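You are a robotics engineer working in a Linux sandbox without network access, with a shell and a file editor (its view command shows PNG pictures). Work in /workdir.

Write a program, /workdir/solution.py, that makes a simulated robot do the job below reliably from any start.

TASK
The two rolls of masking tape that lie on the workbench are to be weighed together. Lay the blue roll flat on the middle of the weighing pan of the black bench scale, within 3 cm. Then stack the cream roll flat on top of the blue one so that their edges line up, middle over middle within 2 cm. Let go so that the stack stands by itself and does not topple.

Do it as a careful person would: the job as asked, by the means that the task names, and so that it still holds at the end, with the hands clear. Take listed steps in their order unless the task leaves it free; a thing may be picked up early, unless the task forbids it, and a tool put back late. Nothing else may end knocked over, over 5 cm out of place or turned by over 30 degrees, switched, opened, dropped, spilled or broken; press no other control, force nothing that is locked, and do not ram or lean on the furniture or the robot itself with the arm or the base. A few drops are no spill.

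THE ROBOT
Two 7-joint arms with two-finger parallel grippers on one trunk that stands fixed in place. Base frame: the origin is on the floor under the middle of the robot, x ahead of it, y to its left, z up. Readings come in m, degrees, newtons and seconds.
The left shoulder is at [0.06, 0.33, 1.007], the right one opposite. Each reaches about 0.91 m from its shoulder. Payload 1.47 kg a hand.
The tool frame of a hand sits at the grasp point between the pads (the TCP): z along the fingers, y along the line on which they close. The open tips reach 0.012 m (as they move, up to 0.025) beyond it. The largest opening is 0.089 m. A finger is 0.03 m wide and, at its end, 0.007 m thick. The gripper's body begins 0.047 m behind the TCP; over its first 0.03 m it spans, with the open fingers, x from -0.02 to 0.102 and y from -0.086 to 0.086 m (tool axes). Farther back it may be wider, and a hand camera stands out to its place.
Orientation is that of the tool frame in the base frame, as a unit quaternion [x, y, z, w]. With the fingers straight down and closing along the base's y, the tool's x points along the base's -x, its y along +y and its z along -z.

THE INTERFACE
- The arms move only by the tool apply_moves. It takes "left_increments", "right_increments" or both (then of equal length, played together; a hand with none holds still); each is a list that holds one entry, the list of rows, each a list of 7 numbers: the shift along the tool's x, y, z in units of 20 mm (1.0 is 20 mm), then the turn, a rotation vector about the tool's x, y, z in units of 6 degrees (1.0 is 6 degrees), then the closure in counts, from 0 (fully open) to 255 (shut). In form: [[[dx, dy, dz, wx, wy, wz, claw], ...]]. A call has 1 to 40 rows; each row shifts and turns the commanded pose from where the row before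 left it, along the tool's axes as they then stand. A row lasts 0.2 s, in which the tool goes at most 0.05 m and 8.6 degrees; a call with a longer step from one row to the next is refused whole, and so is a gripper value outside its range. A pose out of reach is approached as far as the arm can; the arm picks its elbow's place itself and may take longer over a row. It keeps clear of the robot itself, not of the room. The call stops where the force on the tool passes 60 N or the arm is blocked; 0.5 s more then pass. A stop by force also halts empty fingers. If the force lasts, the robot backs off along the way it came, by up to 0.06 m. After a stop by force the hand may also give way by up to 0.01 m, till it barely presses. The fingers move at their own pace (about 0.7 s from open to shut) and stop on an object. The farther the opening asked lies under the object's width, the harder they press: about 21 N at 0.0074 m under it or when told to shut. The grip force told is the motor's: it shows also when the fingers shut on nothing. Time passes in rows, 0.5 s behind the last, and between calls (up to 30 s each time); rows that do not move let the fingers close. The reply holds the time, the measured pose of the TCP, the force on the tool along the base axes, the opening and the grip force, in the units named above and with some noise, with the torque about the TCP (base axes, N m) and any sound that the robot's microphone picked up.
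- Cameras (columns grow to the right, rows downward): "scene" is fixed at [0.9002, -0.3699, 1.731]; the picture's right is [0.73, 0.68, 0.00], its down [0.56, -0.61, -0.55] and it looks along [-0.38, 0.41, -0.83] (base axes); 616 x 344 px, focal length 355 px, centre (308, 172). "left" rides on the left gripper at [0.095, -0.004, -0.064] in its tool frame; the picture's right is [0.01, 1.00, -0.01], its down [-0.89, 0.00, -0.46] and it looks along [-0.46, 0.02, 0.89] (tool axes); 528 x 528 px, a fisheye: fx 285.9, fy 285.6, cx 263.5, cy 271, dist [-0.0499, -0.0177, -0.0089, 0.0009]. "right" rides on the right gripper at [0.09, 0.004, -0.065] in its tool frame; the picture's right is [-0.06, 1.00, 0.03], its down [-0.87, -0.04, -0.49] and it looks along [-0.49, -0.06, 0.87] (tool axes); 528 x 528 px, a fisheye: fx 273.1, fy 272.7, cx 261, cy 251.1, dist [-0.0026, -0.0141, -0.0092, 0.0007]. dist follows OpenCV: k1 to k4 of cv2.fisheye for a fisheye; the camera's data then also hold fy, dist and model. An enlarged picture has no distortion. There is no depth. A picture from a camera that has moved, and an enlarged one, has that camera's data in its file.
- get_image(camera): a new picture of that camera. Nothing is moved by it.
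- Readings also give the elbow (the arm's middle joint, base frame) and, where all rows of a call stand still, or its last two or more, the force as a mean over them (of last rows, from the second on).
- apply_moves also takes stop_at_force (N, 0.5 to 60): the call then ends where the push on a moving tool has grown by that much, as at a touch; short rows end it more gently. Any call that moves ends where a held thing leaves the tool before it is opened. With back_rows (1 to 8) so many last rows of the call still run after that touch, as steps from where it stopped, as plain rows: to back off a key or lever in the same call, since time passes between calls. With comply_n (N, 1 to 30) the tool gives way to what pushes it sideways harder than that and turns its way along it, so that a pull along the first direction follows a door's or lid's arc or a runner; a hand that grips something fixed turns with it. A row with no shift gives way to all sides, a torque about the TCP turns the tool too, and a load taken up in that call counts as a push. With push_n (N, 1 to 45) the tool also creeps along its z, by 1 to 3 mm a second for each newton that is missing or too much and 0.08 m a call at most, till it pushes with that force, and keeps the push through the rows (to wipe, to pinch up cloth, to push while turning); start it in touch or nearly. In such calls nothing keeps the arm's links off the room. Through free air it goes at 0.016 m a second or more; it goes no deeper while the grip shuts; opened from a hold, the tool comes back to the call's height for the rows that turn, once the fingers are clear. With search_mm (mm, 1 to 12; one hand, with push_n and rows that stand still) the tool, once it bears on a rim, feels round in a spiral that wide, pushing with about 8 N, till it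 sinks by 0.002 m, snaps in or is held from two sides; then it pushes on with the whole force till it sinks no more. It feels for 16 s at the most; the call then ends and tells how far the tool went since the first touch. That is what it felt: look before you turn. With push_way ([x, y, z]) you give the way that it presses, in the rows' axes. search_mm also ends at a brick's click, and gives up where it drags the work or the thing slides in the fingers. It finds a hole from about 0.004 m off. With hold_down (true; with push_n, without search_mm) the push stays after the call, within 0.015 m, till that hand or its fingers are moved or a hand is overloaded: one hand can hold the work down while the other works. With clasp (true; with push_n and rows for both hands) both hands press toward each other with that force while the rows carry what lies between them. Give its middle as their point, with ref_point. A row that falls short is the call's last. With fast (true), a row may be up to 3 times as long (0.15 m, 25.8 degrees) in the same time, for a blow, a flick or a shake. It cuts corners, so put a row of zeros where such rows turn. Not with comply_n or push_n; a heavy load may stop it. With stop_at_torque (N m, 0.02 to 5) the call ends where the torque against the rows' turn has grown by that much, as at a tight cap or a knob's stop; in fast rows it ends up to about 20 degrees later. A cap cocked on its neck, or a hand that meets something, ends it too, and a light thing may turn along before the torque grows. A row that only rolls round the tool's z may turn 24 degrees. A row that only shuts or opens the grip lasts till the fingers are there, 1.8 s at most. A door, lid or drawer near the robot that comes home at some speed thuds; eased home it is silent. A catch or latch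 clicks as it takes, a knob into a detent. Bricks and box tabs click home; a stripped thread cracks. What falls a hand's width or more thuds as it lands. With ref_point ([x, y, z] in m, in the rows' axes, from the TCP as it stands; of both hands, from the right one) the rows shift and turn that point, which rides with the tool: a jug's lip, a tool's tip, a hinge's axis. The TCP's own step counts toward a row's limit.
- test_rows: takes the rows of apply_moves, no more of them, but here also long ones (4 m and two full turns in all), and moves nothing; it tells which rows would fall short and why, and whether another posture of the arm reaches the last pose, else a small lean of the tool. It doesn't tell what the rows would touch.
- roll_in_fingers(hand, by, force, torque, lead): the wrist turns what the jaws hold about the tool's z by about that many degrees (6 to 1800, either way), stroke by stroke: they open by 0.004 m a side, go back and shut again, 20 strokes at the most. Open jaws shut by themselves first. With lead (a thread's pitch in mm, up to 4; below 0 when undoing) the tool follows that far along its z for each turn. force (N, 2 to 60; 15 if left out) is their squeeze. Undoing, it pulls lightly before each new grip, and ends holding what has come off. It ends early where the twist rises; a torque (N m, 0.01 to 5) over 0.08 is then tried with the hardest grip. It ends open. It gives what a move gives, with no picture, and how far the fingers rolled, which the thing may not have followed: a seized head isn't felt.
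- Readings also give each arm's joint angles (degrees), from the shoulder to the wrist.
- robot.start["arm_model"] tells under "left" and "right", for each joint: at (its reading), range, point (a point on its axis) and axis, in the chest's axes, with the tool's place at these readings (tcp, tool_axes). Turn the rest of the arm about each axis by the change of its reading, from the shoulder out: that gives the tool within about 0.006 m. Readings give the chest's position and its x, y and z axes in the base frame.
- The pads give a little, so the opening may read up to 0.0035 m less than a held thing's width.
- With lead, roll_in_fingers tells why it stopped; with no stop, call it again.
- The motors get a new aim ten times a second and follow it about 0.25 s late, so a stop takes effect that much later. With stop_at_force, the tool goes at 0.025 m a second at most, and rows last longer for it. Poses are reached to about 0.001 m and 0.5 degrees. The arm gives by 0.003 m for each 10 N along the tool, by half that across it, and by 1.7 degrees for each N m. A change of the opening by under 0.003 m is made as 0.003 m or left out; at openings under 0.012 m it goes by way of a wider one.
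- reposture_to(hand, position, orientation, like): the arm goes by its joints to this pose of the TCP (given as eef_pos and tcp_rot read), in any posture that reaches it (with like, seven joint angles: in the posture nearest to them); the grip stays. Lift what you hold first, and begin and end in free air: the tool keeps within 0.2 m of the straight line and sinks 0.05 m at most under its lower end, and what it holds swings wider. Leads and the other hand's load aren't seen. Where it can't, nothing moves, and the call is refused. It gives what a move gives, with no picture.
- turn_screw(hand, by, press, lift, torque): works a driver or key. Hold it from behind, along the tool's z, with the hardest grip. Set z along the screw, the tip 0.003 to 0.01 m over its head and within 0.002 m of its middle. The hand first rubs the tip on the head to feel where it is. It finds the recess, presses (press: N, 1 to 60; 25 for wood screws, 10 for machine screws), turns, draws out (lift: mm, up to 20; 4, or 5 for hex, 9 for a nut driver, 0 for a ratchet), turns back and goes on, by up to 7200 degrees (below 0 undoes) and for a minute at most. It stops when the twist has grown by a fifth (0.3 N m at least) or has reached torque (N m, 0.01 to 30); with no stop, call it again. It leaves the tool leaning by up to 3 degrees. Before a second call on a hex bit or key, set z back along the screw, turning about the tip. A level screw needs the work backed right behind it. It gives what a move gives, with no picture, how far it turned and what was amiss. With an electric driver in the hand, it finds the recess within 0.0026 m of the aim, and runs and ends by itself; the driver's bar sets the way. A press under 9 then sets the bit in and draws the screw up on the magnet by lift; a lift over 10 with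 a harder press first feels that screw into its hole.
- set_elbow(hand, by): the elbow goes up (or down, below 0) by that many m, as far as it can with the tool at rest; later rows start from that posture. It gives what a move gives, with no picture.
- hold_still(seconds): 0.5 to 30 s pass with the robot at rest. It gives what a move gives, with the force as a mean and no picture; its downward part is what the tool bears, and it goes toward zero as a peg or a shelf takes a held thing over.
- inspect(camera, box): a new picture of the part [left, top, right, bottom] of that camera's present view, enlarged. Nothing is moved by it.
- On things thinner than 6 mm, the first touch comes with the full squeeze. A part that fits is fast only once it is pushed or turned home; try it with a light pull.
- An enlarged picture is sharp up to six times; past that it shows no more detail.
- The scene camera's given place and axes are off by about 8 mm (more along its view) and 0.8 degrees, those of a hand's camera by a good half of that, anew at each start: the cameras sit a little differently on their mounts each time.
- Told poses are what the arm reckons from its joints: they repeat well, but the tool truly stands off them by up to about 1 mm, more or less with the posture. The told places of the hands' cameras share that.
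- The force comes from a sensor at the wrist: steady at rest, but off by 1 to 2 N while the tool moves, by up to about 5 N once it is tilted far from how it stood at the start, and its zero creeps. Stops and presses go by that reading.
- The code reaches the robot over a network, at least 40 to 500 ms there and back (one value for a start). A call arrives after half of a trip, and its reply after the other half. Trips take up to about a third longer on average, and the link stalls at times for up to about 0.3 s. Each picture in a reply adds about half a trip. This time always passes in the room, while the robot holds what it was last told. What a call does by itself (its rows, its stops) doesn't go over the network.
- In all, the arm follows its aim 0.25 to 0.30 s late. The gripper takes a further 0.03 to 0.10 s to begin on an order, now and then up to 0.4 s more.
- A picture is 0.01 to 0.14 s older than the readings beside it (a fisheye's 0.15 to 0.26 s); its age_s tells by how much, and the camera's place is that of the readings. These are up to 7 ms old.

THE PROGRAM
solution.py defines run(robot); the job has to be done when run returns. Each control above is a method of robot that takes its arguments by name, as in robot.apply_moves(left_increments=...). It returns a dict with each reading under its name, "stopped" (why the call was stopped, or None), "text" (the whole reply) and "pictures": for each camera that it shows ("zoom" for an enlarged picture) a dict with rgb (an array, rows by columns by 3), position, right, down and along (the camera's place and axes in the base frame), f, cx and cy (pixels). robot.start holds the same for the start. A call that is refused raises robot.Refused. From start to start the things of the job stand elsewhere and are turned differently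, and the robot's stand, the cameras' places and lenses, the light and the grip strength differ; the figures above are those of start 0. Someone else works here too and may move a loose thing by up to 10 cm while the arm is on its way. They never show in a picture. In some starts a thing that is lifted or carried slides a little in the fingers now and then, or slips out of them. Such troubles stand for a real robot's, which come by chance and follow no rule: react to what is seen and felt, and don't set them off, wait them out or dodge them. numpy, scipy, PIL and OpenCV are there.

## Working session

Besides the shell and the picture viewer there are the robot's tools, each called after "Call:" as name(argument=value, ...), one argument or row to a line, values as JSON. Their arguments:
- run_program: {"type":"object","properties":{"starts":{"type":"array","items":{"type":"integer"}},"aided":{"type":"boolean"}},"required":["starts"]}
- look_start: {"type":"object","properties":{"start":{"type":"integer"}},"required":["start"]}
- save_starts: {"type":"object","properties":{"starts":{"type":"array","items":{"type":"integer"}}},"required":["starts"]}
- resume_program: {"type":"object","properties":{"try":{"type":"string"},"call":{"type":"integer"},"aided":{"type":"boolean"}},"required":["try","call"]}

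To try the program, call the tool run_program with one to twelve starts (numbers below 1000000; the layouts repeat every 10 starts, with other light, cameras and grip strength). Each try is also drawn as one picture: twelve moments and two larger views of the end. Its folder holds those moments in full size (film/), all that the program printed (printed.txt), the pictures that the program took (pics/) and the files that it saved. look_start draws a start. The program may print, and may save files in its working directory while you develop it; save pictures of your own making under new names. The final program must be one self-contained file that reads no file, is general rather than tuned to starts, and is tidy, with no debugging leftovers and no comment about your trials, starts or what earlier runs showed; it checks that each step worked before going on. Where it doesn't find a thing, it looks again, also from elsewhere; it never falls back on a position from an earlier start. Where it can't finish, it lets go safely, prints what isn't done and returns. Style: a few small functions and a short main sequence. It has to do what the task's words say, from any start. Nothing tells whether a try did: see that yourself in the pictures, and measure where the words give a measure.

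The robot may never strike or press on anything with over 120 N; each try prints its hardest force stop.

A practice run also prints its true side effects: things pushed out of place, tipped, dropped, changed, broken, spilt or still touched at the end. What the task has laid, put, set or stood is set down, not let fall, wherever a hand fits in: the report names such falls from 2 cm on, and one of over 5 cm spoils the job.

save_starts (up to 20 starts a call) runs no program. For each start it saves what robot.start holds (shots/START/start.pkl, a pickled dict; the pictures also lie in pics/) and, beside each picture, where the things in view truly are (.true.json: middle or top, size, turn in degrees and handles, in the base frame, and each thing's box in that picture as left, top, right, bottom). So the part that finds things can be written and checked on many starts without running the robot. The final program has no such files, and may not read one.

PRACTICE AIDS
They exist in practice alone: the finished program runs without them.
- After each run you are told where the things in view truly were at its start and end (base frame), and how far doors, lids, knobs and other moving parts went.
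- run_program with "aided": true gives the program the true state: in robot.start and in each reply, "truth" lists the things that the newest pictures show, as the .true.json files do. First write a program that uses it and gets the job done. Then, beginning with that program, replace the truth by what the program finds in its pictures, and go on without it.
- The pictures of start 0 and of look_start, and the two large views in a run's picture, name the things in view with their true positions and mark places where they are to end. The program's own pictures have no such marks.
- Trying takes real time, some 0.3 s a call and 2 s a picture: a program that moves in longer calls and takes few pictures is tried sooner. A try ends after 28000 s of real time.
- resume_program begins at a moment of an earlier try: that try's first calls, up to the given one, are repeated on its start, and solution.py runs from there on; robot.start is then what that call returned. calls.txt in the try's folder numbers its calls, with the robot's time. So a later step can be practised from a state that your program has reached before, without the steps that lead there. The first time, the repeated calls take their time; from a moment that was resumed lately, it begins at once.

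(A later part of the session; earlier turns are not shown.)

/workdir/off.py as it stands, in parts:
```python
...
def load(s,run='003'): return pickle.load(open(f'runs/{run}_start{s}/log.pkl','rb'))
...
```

View /workdir/pics/a.png

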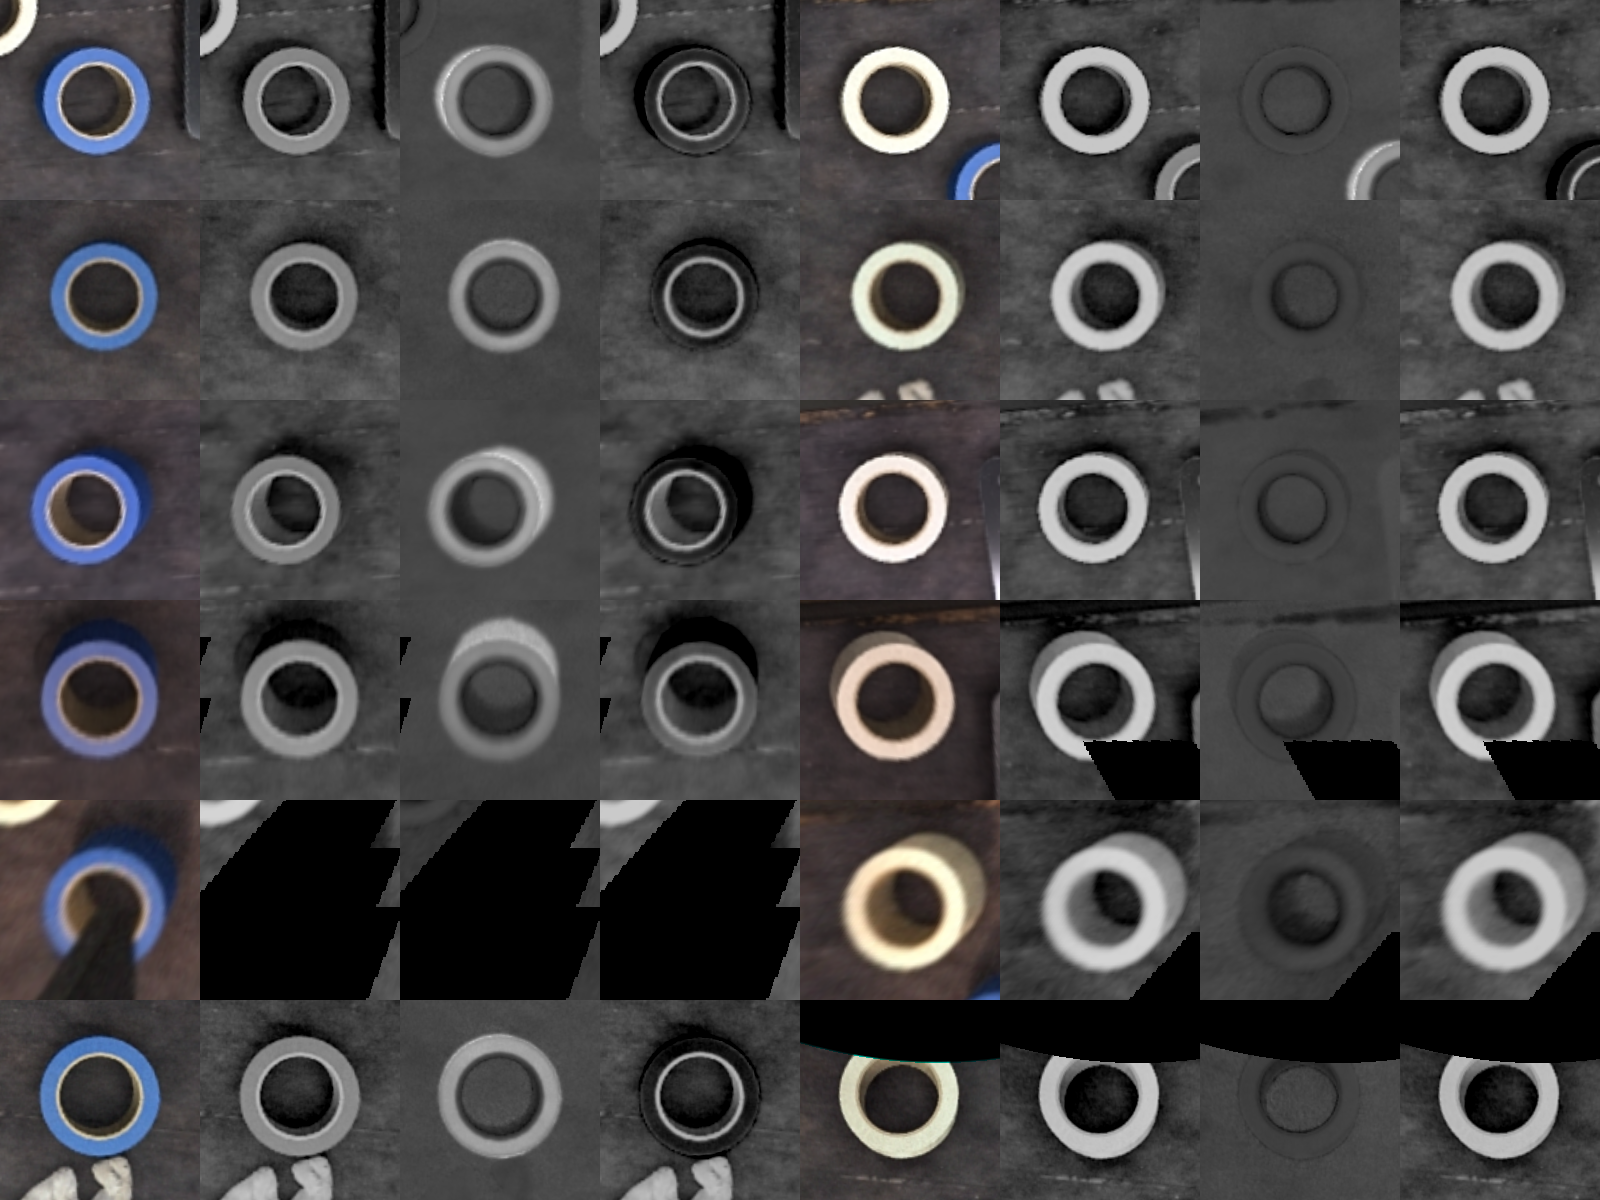

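```bash
cd /workdir && ls && cat src/a_head.py && cat src/b_vision.py
```

```text
mont.py
off.py
pics
runs
shots
solution.py
src
start0
t1.py
tab.py
v0.py
"""Weigh two rolls of tape together: the blue one on the middle of the scale's pan, the cream one on it.

The hand cameras find the bench, the scale and the rolls. A roll is taken by its wall, carried low
and set down by touch; where no hand reaches both it and its goal, it is passed on by way of a bare
spot on the bench. Each step is looked at afterwards, and what is seen decides the next one.
"""
from collections import namedtuple
from itertools import combinations, product

import cv2
import numpy as np
from scipy import ndimage
from scipy.spatial.transform import Rotation

UP = np.array([0.0, 0.0, 1.0])
FLAT = np.array([1.0, 1.0, 0.0])
AREA = np.array([[0.1, -0.7], [0.95, 0.7]])  # corners of what the arms can work on
CELL = 0.003                                 # grid step of the maps of that area
SHADES = ("light", "blue", "cream")

Pose = namedtuple("Pose", "pos rot")


class Setback(Exception):
    """A step did not work out; look again and start it anew."""


def norm(vectors):
    return np.linalg.norm(vectors, axis=-1)


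def unit(vectors):
    return vectors / (norm(vectors)[..., None] + 1e-12)


# ---------------------------------------------------------------- things

class Thing:
    """A shape placed by nine values: position, rotation vector and three sizes."""

    def __init__(self, shade, values):
        self.shade, self.values = shade, np.array(values, float)
        self.pos, self.size = self.values[:3], self.values[6:]
        self.rot = Rotation.from_rotvec(self.values[3:6])
        self.axis = self.rot.apply(UP)

    def changed(self, by):
        return type(self)(self.shade, self.values + np.pad(by, (0, 9 - len(by))))

    def placed(self, pos, turn=(0, 0, 0)):
        return type(self)(self.shade, [*pos, *turn, *self.size])

    def local(self, points):
        return (points - self.pos) @ self.rot.as_matrix()

    def outline(self):
        """Points on the edges and the directions in which the shade falls there (base frame)."""
        points, outward = self.edges()
        return self.pos + self.rot.apply(points), self.rot.apply(outward)


class Roll(Thing):
    """A roll of tape, placed by the middle of its top. Sizes: mean radius, wall, height."""

    RING = np.array([[np.cos(a), np.sin(a), 0] for a in np.radians(np.arange(0, 360, 6))])
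    SHIFTED = np.array([0.02, 0.02, 0.003, 0.005, 0.005, 0, 0, 0.001, 0])
    TUMBLED = np.array([0.02, 0.02, 0.02, 0.2, 0.2, 0, 0, 0.001, 0.0003])
    UNKNOWN = np.array([0.02, 0.02, 0.02, 0.005, 0.005, 0, 0.005, 0.004, 0.004])

    def edges(self):
        radius, wall, height = self.size
        outer, inner = self.RING * (radius + wall / 2), self.RING * (radius - wall / 2)
        return np.vstack([outer, outer - height * UP, inner]), np.vstack([self.RING, self.RING, -self.RING])

    def shows(self, eye):
        near = self.RING @ self.local(eye) > self.rim
        return np.concatenate([~near, near, np.ones_like(near)])

    def gap(self, points):
        """How far points lie from the roll, seen from above."""
        return norm((points - self.pos) * FLAT) - self.rim

    @property
    def rim(self):
        return self.size[0] + self.size[1] / 2

    @property
    def foot(self):
        return self.pos - self.size[2] * self.axis

    @property
    def tilt(self):
        return np.degrees(np.arccos(min(self.axis[2], 1.0)))


class Scale(Thing):
    """The scale, placed by the middle of its pan, x away from the display. Sizes: length, width, height."""

    # Display, tare sign and maker's name: middle and half size, in lengths and widths of the scale.
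    MARKS = (((-0.472, 0, 0), (0.058, 0.178, 0), 12), ((-0.472, -0.328, 0), (0.018, 0.014, 0), 2),
             ((0.332, 0, 0), (0.016, 0.128, 0), 5))
    BODY = np.array([-0.082, 0, 0])
    SHIFTED = np.array([0.02, 0.02, 0.003, 0, 0, 0.05, 0, 0, 0])
    UNKNOWN = np.array([0.02, 0.02, 0.01, 0, 0, 0.1, 0.02, 0.015, 0])

    def edges(self):
        sides = np.array([[1, 0, 0], [-1, 0, 0], [0, 1, 0], [0, -1, 0]], float)
        found = [((middle + half * (side + along * side[[1, 0, 2]])) * self.size, side)
                 for middle, half, count in self.MARKS for side in sides
                 for along in np.linspace(-1, 1, (count if side[0] else count // 2) + 2)[1:-1]]
        return tuple(np.array(part) for part in zip(*found))

    def shows(self, eye):
        return True

    def gap(self, points):
        """How far points lie from the scale's body, seen from above."""
        beyond = np.abs(self.local(points) - self.BODY * self.size) - self.size / 2
        return norm(beyond.clip(0) * FLAT) + beyond[..., :2].max(-1).clip(None, 0)

    def mark(self, index):
        return self.pos + self.rot.apply(self.MARKS[index][0] * self.size)


# ---------------------------------------------------------------- seeing

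class View:
    """A hand camera's picture as layers of shade, blank where the hand or the lens's rim hides the room."""

    def __init__(self, picture, arm):
        self.eye = picture["position"] + arm.eye_error * UP
        self.axes = np.array([picture["right"], picture["down"], picture["along"]])
        self.focal = np.array([picture["f"], picture["fy"]])
        self.centre = np.array([picture["cx"], picture["cy"]])
        self.angles = np.linspace(0, 1.25, 250)
        self.radii = self.angles * np.polyval([*picture["dist"][::-1], 1], self.angles ** 2)
        self.rays = self.pixel_rays(picture["rgb"].shape[:2])
        colour = np.log(picture["rgb"].astype(np.float32) + 12)
        colour[arm.hides(picture["position"], self.rays) | (self.rays @ self.axes[2] < np.cos(1.03))] = np.nan
        red, green, blue = np.moveaxis(colour - np.nanmedian(colour[::4, ::4], (0, 1)), -1, 0)
        self.layers = dict(zip(SHADES, (green, blue - red, red - (blue - red - 0.2).clip(0))))

    def pixel_rays(self, shape):
        offsets = (np.dstack(np.indices(shape)[::-1]) - self.centre) / self.focal
        angle = np.interp(norm(offsets), self.radii, self.angles)[..., None]
        return np.dstack([np.sin(angle) * unit(offsets), np.cos(angle)]) @ self.axes

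    def sample(self, shade, points):
        """The shade seen towards a 2-D array of points; NaN where they are hidden."""
        rays = (points - self.eye) @ self.axes.T
        radius = np.interp(np.arctan2(norm(rays[..., :2]), rays[..., 2]), self.angles, self.radii)
        pixels = self.centre + self.focal * radius[..., None] * unit(rays[..., :2])
        return cv2.remap(self.layers[shade], pixels.astype(np.float32), None, cv2.INTER_LINEAR, borderValue=np.nan)

    def blank(self, roll):
        """Hide a roll, so that its edges are not taken for those of what lies behind it."""
        eye, rays = roll.local(self.eye), self.rays @ roll.rot.as_matrix()
        slope = rays[..., :2] / rays[..., 2:].clip(None, -1e-3)
        radii = [norm(eye[:2] + slope * (z - eye[2])) for z in np.linspace(0, -roll.size[2], 4)]
        hit = (np.min(radii, 0) < roll.rim + 0.002) & (np.max(radii, 0) > roll.rim - roll.size[1] - 0.004)
        for layer in self.layers.values():
            layer[hit] = np.nan


def plane(height, step=CELL, area=AREA):
    x, y = np.meshgrid(*(np.arange(low, high, step) for low, high in area.T), indexing="ij")
    return np.dstack([x, y, np.full_like(x, height)])


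def smooth(image, sigma):
    """Blur that leaves out blank cells."""
    known = np.isfinite(image).astype(np.float32)
    total, weight = (cv2.GaussianBlur(part, (0, 0), sigma) for part in (np.nan_to_num(image), known))
    return np.where(known, total / (weight + 1e-6), np.nan)


def grain(view, points):
    """The fine texture that a view shows on a plane, at even contrast."""
    light = view.sample("light", points)
    detail = smooth(light, 0.7) - smooth(light, 3)
    return np.nan_to_num(detail / np.sqrt(smooth(detail ** 2, 3) + 1e-5))


def bench_height(views):
    """The height of the level plane on which the views' textures agree."""
    def agreement(height):
        points = plane(height, 0.004, AREA * [1, 0.7])
        return sum((a * b).mean() for a, b in combinations([grain(view, points) for view in views], 2))
    rough = max(np.arange(0.7, 1.1, 0.008), key=agreement)
    return max(rough + np.arange(-0.006, 0.007, 0.002), key=agreement)


def bare_bench(views, height):
    """Cells where two views of one camera show the same texture in the bench's own shade."""
    points = plane(height)
    grains = [grain(view, points) for view in views]
    shades = [np.dstack([smooth(view.sample(shade, points), 1.5) for shade in SHADES[:2]]) for view in views]
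    bare = np.zeros(points.shape[:2], bool)
    for i, j in combinations(range(len(views)), 2):
        same = smooth(grains[i] * grains[j], 4) > 0.35
        if same.any():
            plain = [np.abs(shades[k] - np.nanmedian(shades[k][same], 0)) < (0.4, 0.1) for k in (i, j)]
            bare |= same & np.all(plain, (0, -1))
    return bare


def find_edges(thing, view, reach):
    """For each outline point: the plane through the eye and the edge nearby, whether that edge is clear,
    and whether the point is in sight."""
    points, outward = thing.outline()
    steps = np.arange(-reach - 0.0015, reach + 0.0016, 0.0005)
    profile = view.sample(thing.shade, points[:, None] + steps[:, None] * outward[:, None])
    fall = sum(profile[:, k:k - 6] - profile[:, 6 - k:len(steps) - k] for k in range(3)) / 2
    in_sight = thing.shows(view.eye) & np.isfinite(fall[:, fall.shape[1] // 2])
    fall = np.nan_to_num(fall) * np.exp(-0.5 * (steps[3:-3] / reach) ** 2)
    edge = points + steps[3 + fall.argmax(1), None] * outward
    normals = unit(np.cross(edge - view.eye, np.cross(thing.axis, outward)))
    return normals, in_sight & (fall.max(1) > 0.12), in_sight


def fit(guess, views, spread):
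    """Draw a thing's outline onto the edges in the views, each value free by about its spread.
    Returns the thing and the share of its visible outline that lies on an edge."""
    thing, change = guess, np.zeros(9)
    eyes = np.array([view.eye for view in views])[:, None]
    for reach in (0.012, 0.012, 0.008, 0.005, 0.005):
        normals, clear, in_sight = map(np.array, zip(*(find_edges(thing, view, reach) for view in views)))
        points = thing.outline()[0]
        weights = normals / (0.0004 + 0.002 * norm(points - eyes))[..., None]
        slopes = [(thing.changed(0.01 * step).outline()[0] - points) / 0.01 for step in np.diag(spread)]
        jacobian = np.einsum("vpk,jpk->vpj", weights, slopes)[clear]
        misses = np.sum(weights * (points - eyes), -1)[clear] - jacobian @ change
        for width in (1000 * reach, 500 * reach, 250 * reach):
            trust = jacobian.T / (1 + ((misses + jacobian @ change) / width) ** 2)
            change = -np.linalg.solve(trust @ jacobian + np.eye(9), trust @ misses)
        thing = guess.changed(spread * change)
    return thing, np.sum(np.abs(misses + jacobian @ change) < 1.5) / max(in_sight.sum(), 12)


def search(shapes, views, count):
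    """Slide shapes of one height over the whole area; returns the best few, each at its best place."""
    margin = 45
    points = plane(shapes[0].pos[2], area=AREA + np.array([[-margin], [margin]]) * CELL)
    slopes = [np.dstack(np.gradient(smooth(view.sample(shapes[0].shade, points), 1))) for view in views]
    field = sum(np.nan_to_num(slope / np.hypot(norm(slope), 0.06)[..., None]) for slope in slopes)
    found = []
    for shape in shapes:
        edge, outward = shape.outline()
        on_top = edge[:, 2] > shape.pos[2] - 1e-6
        cells = np.rint((edge - shape.pos)[on_top, :2] / CELL).astype(int) + margin
        kernel = np.zeros((2 * margin + 1, 2 * margin + 1, 2), np.float32)
        np.add.at(kernel, tuple(cells.clip(0, 2 * margin).T), -outward[on_top, :2])
        _, score, _, (j, i) = cv2.minMaxLoc(cv2.matchTemplate(field.astype(np.float32), kernel, cv2.TM_CCORR))
        found.append((score, shape.changed(points[i + margin, j + margin] - shape.pos)))
    return [shape for _, shape in sorted(found, key=lambda entry: -entry[0])[:count]]


def best_fit(trials):
    """The first trial (guess, views, spread) that fits well, else the best that fits fairly, else None."""
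    best, best_share = None, 0.6
    for trial in trials:
        thing, share = fit(*trial)
        if share > best_share:
            best, best_share = thing, share
        if share > 0.85:
            break
    return best


def turned(scale):
    return [scale.placed(scale.pos, (0, 0, yaw)) for yaw in np.radians(np.arange(-176, 180, 8))]


def first_guesses(name, views, bench):
    """Where a thing may be that has not been seen yet, in a range of sizes."""
    if name == "scale":
        shapes = [shape for k in (0.85, 0.95, 1.05, 1.15)
                  for shape in turned(Scale("light", [0, 0, bench + 0.018, 0, 0, 0, 0.22 * k, 0.17 * k, 0.018]))]
    else:
        shapes = [Roll(name, [0, 0, bench + 0.025, 0, 0, 0, radius, 0.4 * radius, 0.025])
                  for radius in np.arange(0.037, 0.06, 0.003)]
    return [(guess, views, guess.UNKNOWN) for guess in search(shapes, views, 3)]


def next_guesses(thing, views, bench):
    """Where a known thing may be now: in its place, shifted, or (a roll) come to rest on something."""
    yield thing, views, thing.SHIFTED
    if isinstance(thing, Scale):
        yield from ((guess, views, thing.SHIFTED) for guess in search(turned(thing), views, 3))
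        return
    yield thing, views, thing.TUMBLED
    places = [search([thing.placed((bench + thing.size[2] + lift) * UP)], views, 1)[0] for lift in (0, 0.02, 0.04)]
    for turn in ((0, 0), (0.4, 0), (-0.4, 0), (0, 0.4), (0, -0.4)):
        yield from ((thing.placed(place.pos, (*turn, 0)), views, thing.TUMBLED) for place in places)
```

```bash
cd /workdir && cat solution.py && cat off.py && cat t1.py && cat mont.py && nproc && free -g
```

```text
import numpy as np, pickle
from scipy.spatial.transform import Rotation as Rot
DOWN = Rot.from_quat([0,1,0,0])
def facing(yaw): return Rot.from_euler('z',yaw,degrees=True)*DOWN
class Arm:
    def __init__(s,robot,name):
        s.robot,s.name,s.claw=robot,name,0
        s.sign=1 if name=='left' else -1
        s.sh=np.array([0.06,0.33*s.sign])
        s.note(robot.start)
    def note(s,r):
        s.pos=np.array(r[s.name+'_eef_pos']); s.rot=Rot.from_quat(r[s.name+'_tcp_rot']); s.w=r[s.name+'_width']
        return r
    def rows(s,q,Q,n):
        p,R=s.pos,s.rot
        q=np.array(q,float); w=(R.inv()*Q).as_rotvec()
        return [[*map(float,(R*Rot.from_rotvec(w*i/n)).inv().apply((q-p)/n)/0.02),*map(float,np.degrees(w)/n/6),s.claw] for i in range(n)]+[[0]*6+[s.claw]]
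    def n(s,q,Q,step=0.035): return int(max(1,np.ceil(np.linalg.norm(q-s.pos)/step),np.ceil(np.degrees((s.rot.inv()*Q).magnitude())/7)))
    def go(s,q,Q=None,step=0.035,**k):
        Q=s.rot if Q is None else Q
        r=s.note(s.robot.apply_moves(**{s.name+'_increments':[s.rows(q,Q,min(39,s.n(q,Q,step)))]},**k))
        print(s.name,'go',np.round(q,3),'->',s.pos,r['stopped'],r[s.name+'_contact_force'],r[s.name+'_width'],r[s.name+'_finger_force'],r[s.name+'_joint angles'],r['time'], [l for l in r['text'].split('\n') if not l.startswith(('left_','right_','chest','time','left joints','right joints','stopped'))])
        return r
def both(robot,goals):
    n=max(a.n(q,Q) for a,q,Q in goals)
    r=robot.apply_moves(**{a.name+'_increments':[a.rows(q,Q,n)] for a,q,Q in goals})
    for a,q,Q in goals:
        a.note(r); print(a.name,'both',np.round(q,3),a.pos,r['stopped'],r[a.name+'_joint angles'],r[a.name+'_elbow'])
def run(robot):
    log=[]; state={}
    def shot(cam,tag):
        r=robot.get_image(camera=cam)
        log.append(dict(tag=tag,cam=cam,pic=r['pictures'][cam],truth=r['truth'],arms={a.name:(a.pos,a.rot.as_quat(),a.w) for a in (L,R)}))
        for t in r['truth']:
            if t['name']=='bench scale pan': state['pan']=np.array(t['top'])
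        state['rolls']=[t for t in r['truth'] if t['name']=='masking tape']
        print('  shot',tag,[(t['centre'],t['tilt'],t['yaw']) for t in state['rolls']],state.get('pan'))
    def near(p): return np.array(min(state['rolls'],key=lambda t:np.linalg.norm(np.array(t['centre'])-p))['centre'])
    L,R=Arm(robot,'left'),Arm(robot,'right')
    T=robot.start['truth']
    rolls=[t for t in T if t['name']=='masking tape']
    state['pan']=np.array([t for t in T if t['name']=='bench scale pan'][0]['top'])
    z0,z1=rolls[0]['foot_top_z']; h=z1-z0; rm=rolls[0]['size'][0]*0.41
    try:
        both(robot,[(a,np.r_[a.pos[:2],1.28],facing(0)) for a in (L,R)])
        for x,y in ((0.40,0.13),(0.47,0.22),(0.34,0.25)):
            both(robot,[(a,np.r_[x,y*a.sign,1.28],facing(0)) for a in (L,R)])
            shot('left','survey'); shot('right','survey')
        park=lambda a:(a,np.r_[0.30,0.48*a.sign,1.28],facing(50*a.sign))
        both(robot,[park(a) for a in (L,R)])
        shot('scene','survey')
        def pose(a,c,side,rel):
            d=c[:2]-a.sh; Q=facing(np.degrees(np.arctan2(d[1],d[0]))+rel*a.sign)
            return np.r_[c[:2],0]+Q.apply([0,side*a.sign*rm,0]),Q
        def rel(a,c): return 80 if np.linalg.norm(c[:2]-a.sh)>0.62 else 25
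        def carry(a,c,goal):
            for attempt in range(3):
                a.claw=100
                p,Q=pose(a,c,1,rel(a,c)); u=np.r_[(c[:2]-a.sh)/np.linalg.norm(c[:2]-a.sh),0]
                back=0.06 if np.linalg.norm(c[:2]-a.sh)>0.55 else 0
                a.go(p-back*u+[0,0,z0+0.17],Q); shot(a.name,'hover'); c=near(c)
                p,Q=pose(a,c,1,rel(a,c))
                a.go(p+[0,0,z0+0.075],Q); shot(a.name,'low')
                if np.linalg.norm(near(c)-c)>0.005: c=near(c); continue
                a.go(p+[0,0,z0+0.01],Q,step=0.004,stop_at_force=4)
                a.go(a.pos+[0,0,0.006]); a.claw=255; a.go(a.pos); zg=a.pos[2]-z0
                a.go(a.pos+[0,0,0.045]); shot(a.name,'held')
                g=goal(); p,Q=pose(a,g,1,rel(a,g))
                d=(p-a.pos)*[1,1,0]; n=np.linalg.norm(d)
                if a.w>0.01:
                    a.go(a.pos+d*max(0,1-0.15/n),Q,step=0.025); shot(a.name,'held')
                if a.w>0.01:
                    a.go(np.r_[a.pos[:2],max(a.pos[2],g[2]+zg+0.02)])
                    g=goal(); p,Q=pose(a,g,1,rel(a,g))
                    a.go(p+[0,0,a.pos[2]],Q,step=0.025); shot(a.name,'held')
                if a.w<0.01:
                    a.go(a.pos+[0,0,0.05]); shot(a.name,'lost'); c=near(a.pos+a.rot.apply([0,-a.sign*rm,0.1])); continue
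                a.go(p+[0,0,g[2]+zg-0.01],Q,step=0.003,stop_at_force=3)
                a.claw=100; a.go(a.pos); a.go(a.pos+[0,0,0.05])
                u=np.r_[(g[:2]-a.sh)/np.linalg.norm(g[:2]-a.sh),0]
                a.go(a.pos-0.05*u+[0,0,0.08]); shot(a.name,'placed')
                return near(g+[0,0,h/2])
        placed={}
        for k in (0,1):
            c=np.array(rolls[k]['centre'])
            goal=(lambda:state['pan']) if k==0 else (lambda:placed[0]+[0,0,h/2])
            far=lambda a,p:np.linalg.norm(p[:2]-a.sh)
            a=min((L,R),key=lambda a:max(far(a,c),far(a,goal()))+(far(a,c)<0.28))
            if max(far(a,c),far(a,goal()))>0.69:
                other=np.array(rolls[1]['centre']) if k==0 else np.zeros(3)
                cands=[np.array([x,y,z0]) for x in np.arange(0.58,0.7,0.01) for y in np.arange(-0.15,state['pan'][1]-0.19,0.01)]
                spot=min((p for p in cands if np.linalg.norm(p-other)>0.15),key=lambda p:max(far(L,p),far(R,p)))
                c=carry(R,c,lambda:spot); both(robot,[park(R)]); a=L
            placed[k]=carry(a,c,goal); both(robot,[park(a)])
        shot('scene','end')
        for x,y in ((0.40,0.13),(0.47,0.22)):
            both(robot,[(a,np.r_[x,y*a.sign,1.28],facing(0)) for a in (L,R)])
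            shot('left','end'); shot('right','end')
    finally:
        pickle.dump(log,open('log.pkl','wb'))
import pickle,time,sys,types,numpy as np,cv2
S=types.ModuleType('S'); exec(open('src/a_head.py').read()+open('src/b_vision.py').read(),S.__dict__)
from scipy.spatial.transform import Rotation
np.set_printoptions(precision=1,suppress=True,linewidth=200)
class FakeArm:
    eye_error=0
    def __init__(s,e):
        p,q,s.width=e['arms'][e['cam']]; s.pose=S.Pose(np.array(p),Rotation.from_quat(q))
    def hides(self, eye, rays):
        axes = self.pose.rot.as_matrix()
        eye, rays = (eye - self.pose.pos) @ axes, rays @ axes
        hidden = rays[..., 2] < 0.38
        for x in (-0.015, 0, 0.015):
            point = eye + rays * (x - eye[0]) / rays[..., :1].clip(None, -1e-6)
            aside = np.abs(point[..., 1]) - self.width / 2
            hidden |= (aside > -0.006) & (point[..., 2] < np.where(aside < 0.02, 0.032, -0.015))
        return hidden
def view(e,err=0):
    a=FakeArm(e); a.eye_error=err; return S.View(e['pic'],a)
def load(s,run='003'): return pickle.load(open(f'runs/{run}_start{s}/log.pkl','rb'))
def tr(e,name): return [t for t in e['truth'] if t['name']==name]
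def draw(e,v,things):
    im=e['pic']['rgb'].copy(); m=np.isnan(v.layers['light']); im[m]=im[m]*0.6+np.array([60,0,0])
    for t in things:
        if t is None: continue
        p,_=t.outline(); p=p[np.ones(len(p),bool)&t.shows(v.eye)]
        r=(p-v.eye)@v.axes.T; rad=np.interp(np.arctan2(S.norm(r[:,:2]),r[:,2]),v.angles,v.radii)
        for u in v.centre+v.focal*rad[:,None]*S.unit(r[:,:2]): cv2.circle(im,tuple(np.rint(u).astype(int)),1,{'blue':(255,255,0),'cream':(255,0,255),'light':(0,255,0)}[t.shade],-1)
    return im
from off import *
maps=[]
for s in range(10):
    log=load(s); rolls=tr(log[0],'masking tape'); z=rolls[0]['foot_top_z'][0]; pan=tr(log[0],'bench scale pan')[0]
    bare=0
    for cam in ('left','right'):
        t0=time.time()
        V=[view(e) for e in log[:6] if e['cam']==cam]
        b=S.bench_height(V); out=f'{s} {cam:5} dz {1000*(b-z):3.0f}'
        bare=bare|S.bare_bench(V,b)
        for name,true in (('blue',[*rolls[0]['centre'][:2],rolls[0]['foot_top_z'][1]]),('cream',[*rolls[1]['centre'][:2],rolls[1]['foot_top_z'][1]]),('scale',pan['top'])):
            R=[S.fit(*g) for g in S.first_guesses(name,V,b)]
            t,sh=max(R,key=lambda r:r[1])
            out+=f' | {name[0]} {sh:.2f} {np.rint(1000*(t.pos-true))} {1000*t.size*0.119/rolls[0]["size"][0]}'
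        print(out,round(np.degrees(t.values[5])-90-pan['yaw'],1),round(time.time()-t0,1))
    maps.append(bare*255)
cv2.imwrite('pics/a.png',np.vstack([np.hstack(maps[i:i+3]) for i in (0,3,6)]).astype(np.uint8))
import sys
from PIL import Image, ImageDraw
def mont(files,out,cols=3,size=None):
    ims=[Image.open(f).convert('RGB') for f in files]
    w=max(i.width for i in ims);h=max(i.height for i in ims)
    W=Image.new('RGB',(w*cols,h*((len(ims)+cols-1)//cols)))
    for k,(i,f) in enumerate(zip(ims,files)):
        ImageDraw.Draw(i).text((3,3),f[-34:],fill=(255,255,0))
        W.paste(i,((k%cols)*w,(k//cols)*h))
    if size: W=W.resize((size,W.height*size//W.width),Image.LANCZOS)
    W.save(out)
if __name__=='__main__': mont(sys.argv[3:],sys.argv[1],int(sys.argv[2]))
2
               total        used        free      shared  buff/cache   available
Mem:               3           0           3           0           0           3
Swap:              0           0           0
```

```bash
cd /workdir && cat > show.py <<'EOF'
from off import *
s=int(sys.argv[1]); log=load(s)
print([(i,e['tag'],e['cam']) for i,e in enumerate(log)])
idx=[int(a) for a in sys.argv[2:]]
ims=[log[i]['pic']['rgb'] for i in idx]
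rows=[np.hstack(ims[i:i+3]) for i in range(0,len(ims),3)]
cv2.imwrite('pics/a.png',np.vstack(rows)[...,::-1])
EOF
python3 show.py 2 0 7 8 11 16 17
```

```text
[(0, 'survey', 'left'), (1, 'survey', 'right'), (2, 'survey', 'left'), (3, 'survey', 'right'), (4, 'survey', 'left'), (5, 'survey', 'right'), (6, 'survey', 'scene'), (7, 'hover', 'left'), (8, 'low', 'left'), (9, 'held', 'left'), (10, 'held', 'left'), (11, 'held', 'left'), (12, 'placed', 'left'), (13, 'hover', 'left'), (14, 'low', 'left'), (15, 'held', 'left'), (16, 'held', 'left'), (17, 'held', 'left'), (18, 'placed', 'left'), (19, 'end', 'scene'), (20, 'end', 'left'), (21, 'end', 'right'), (22, 'end', 'left'), (23, 'end', 'right')]
```

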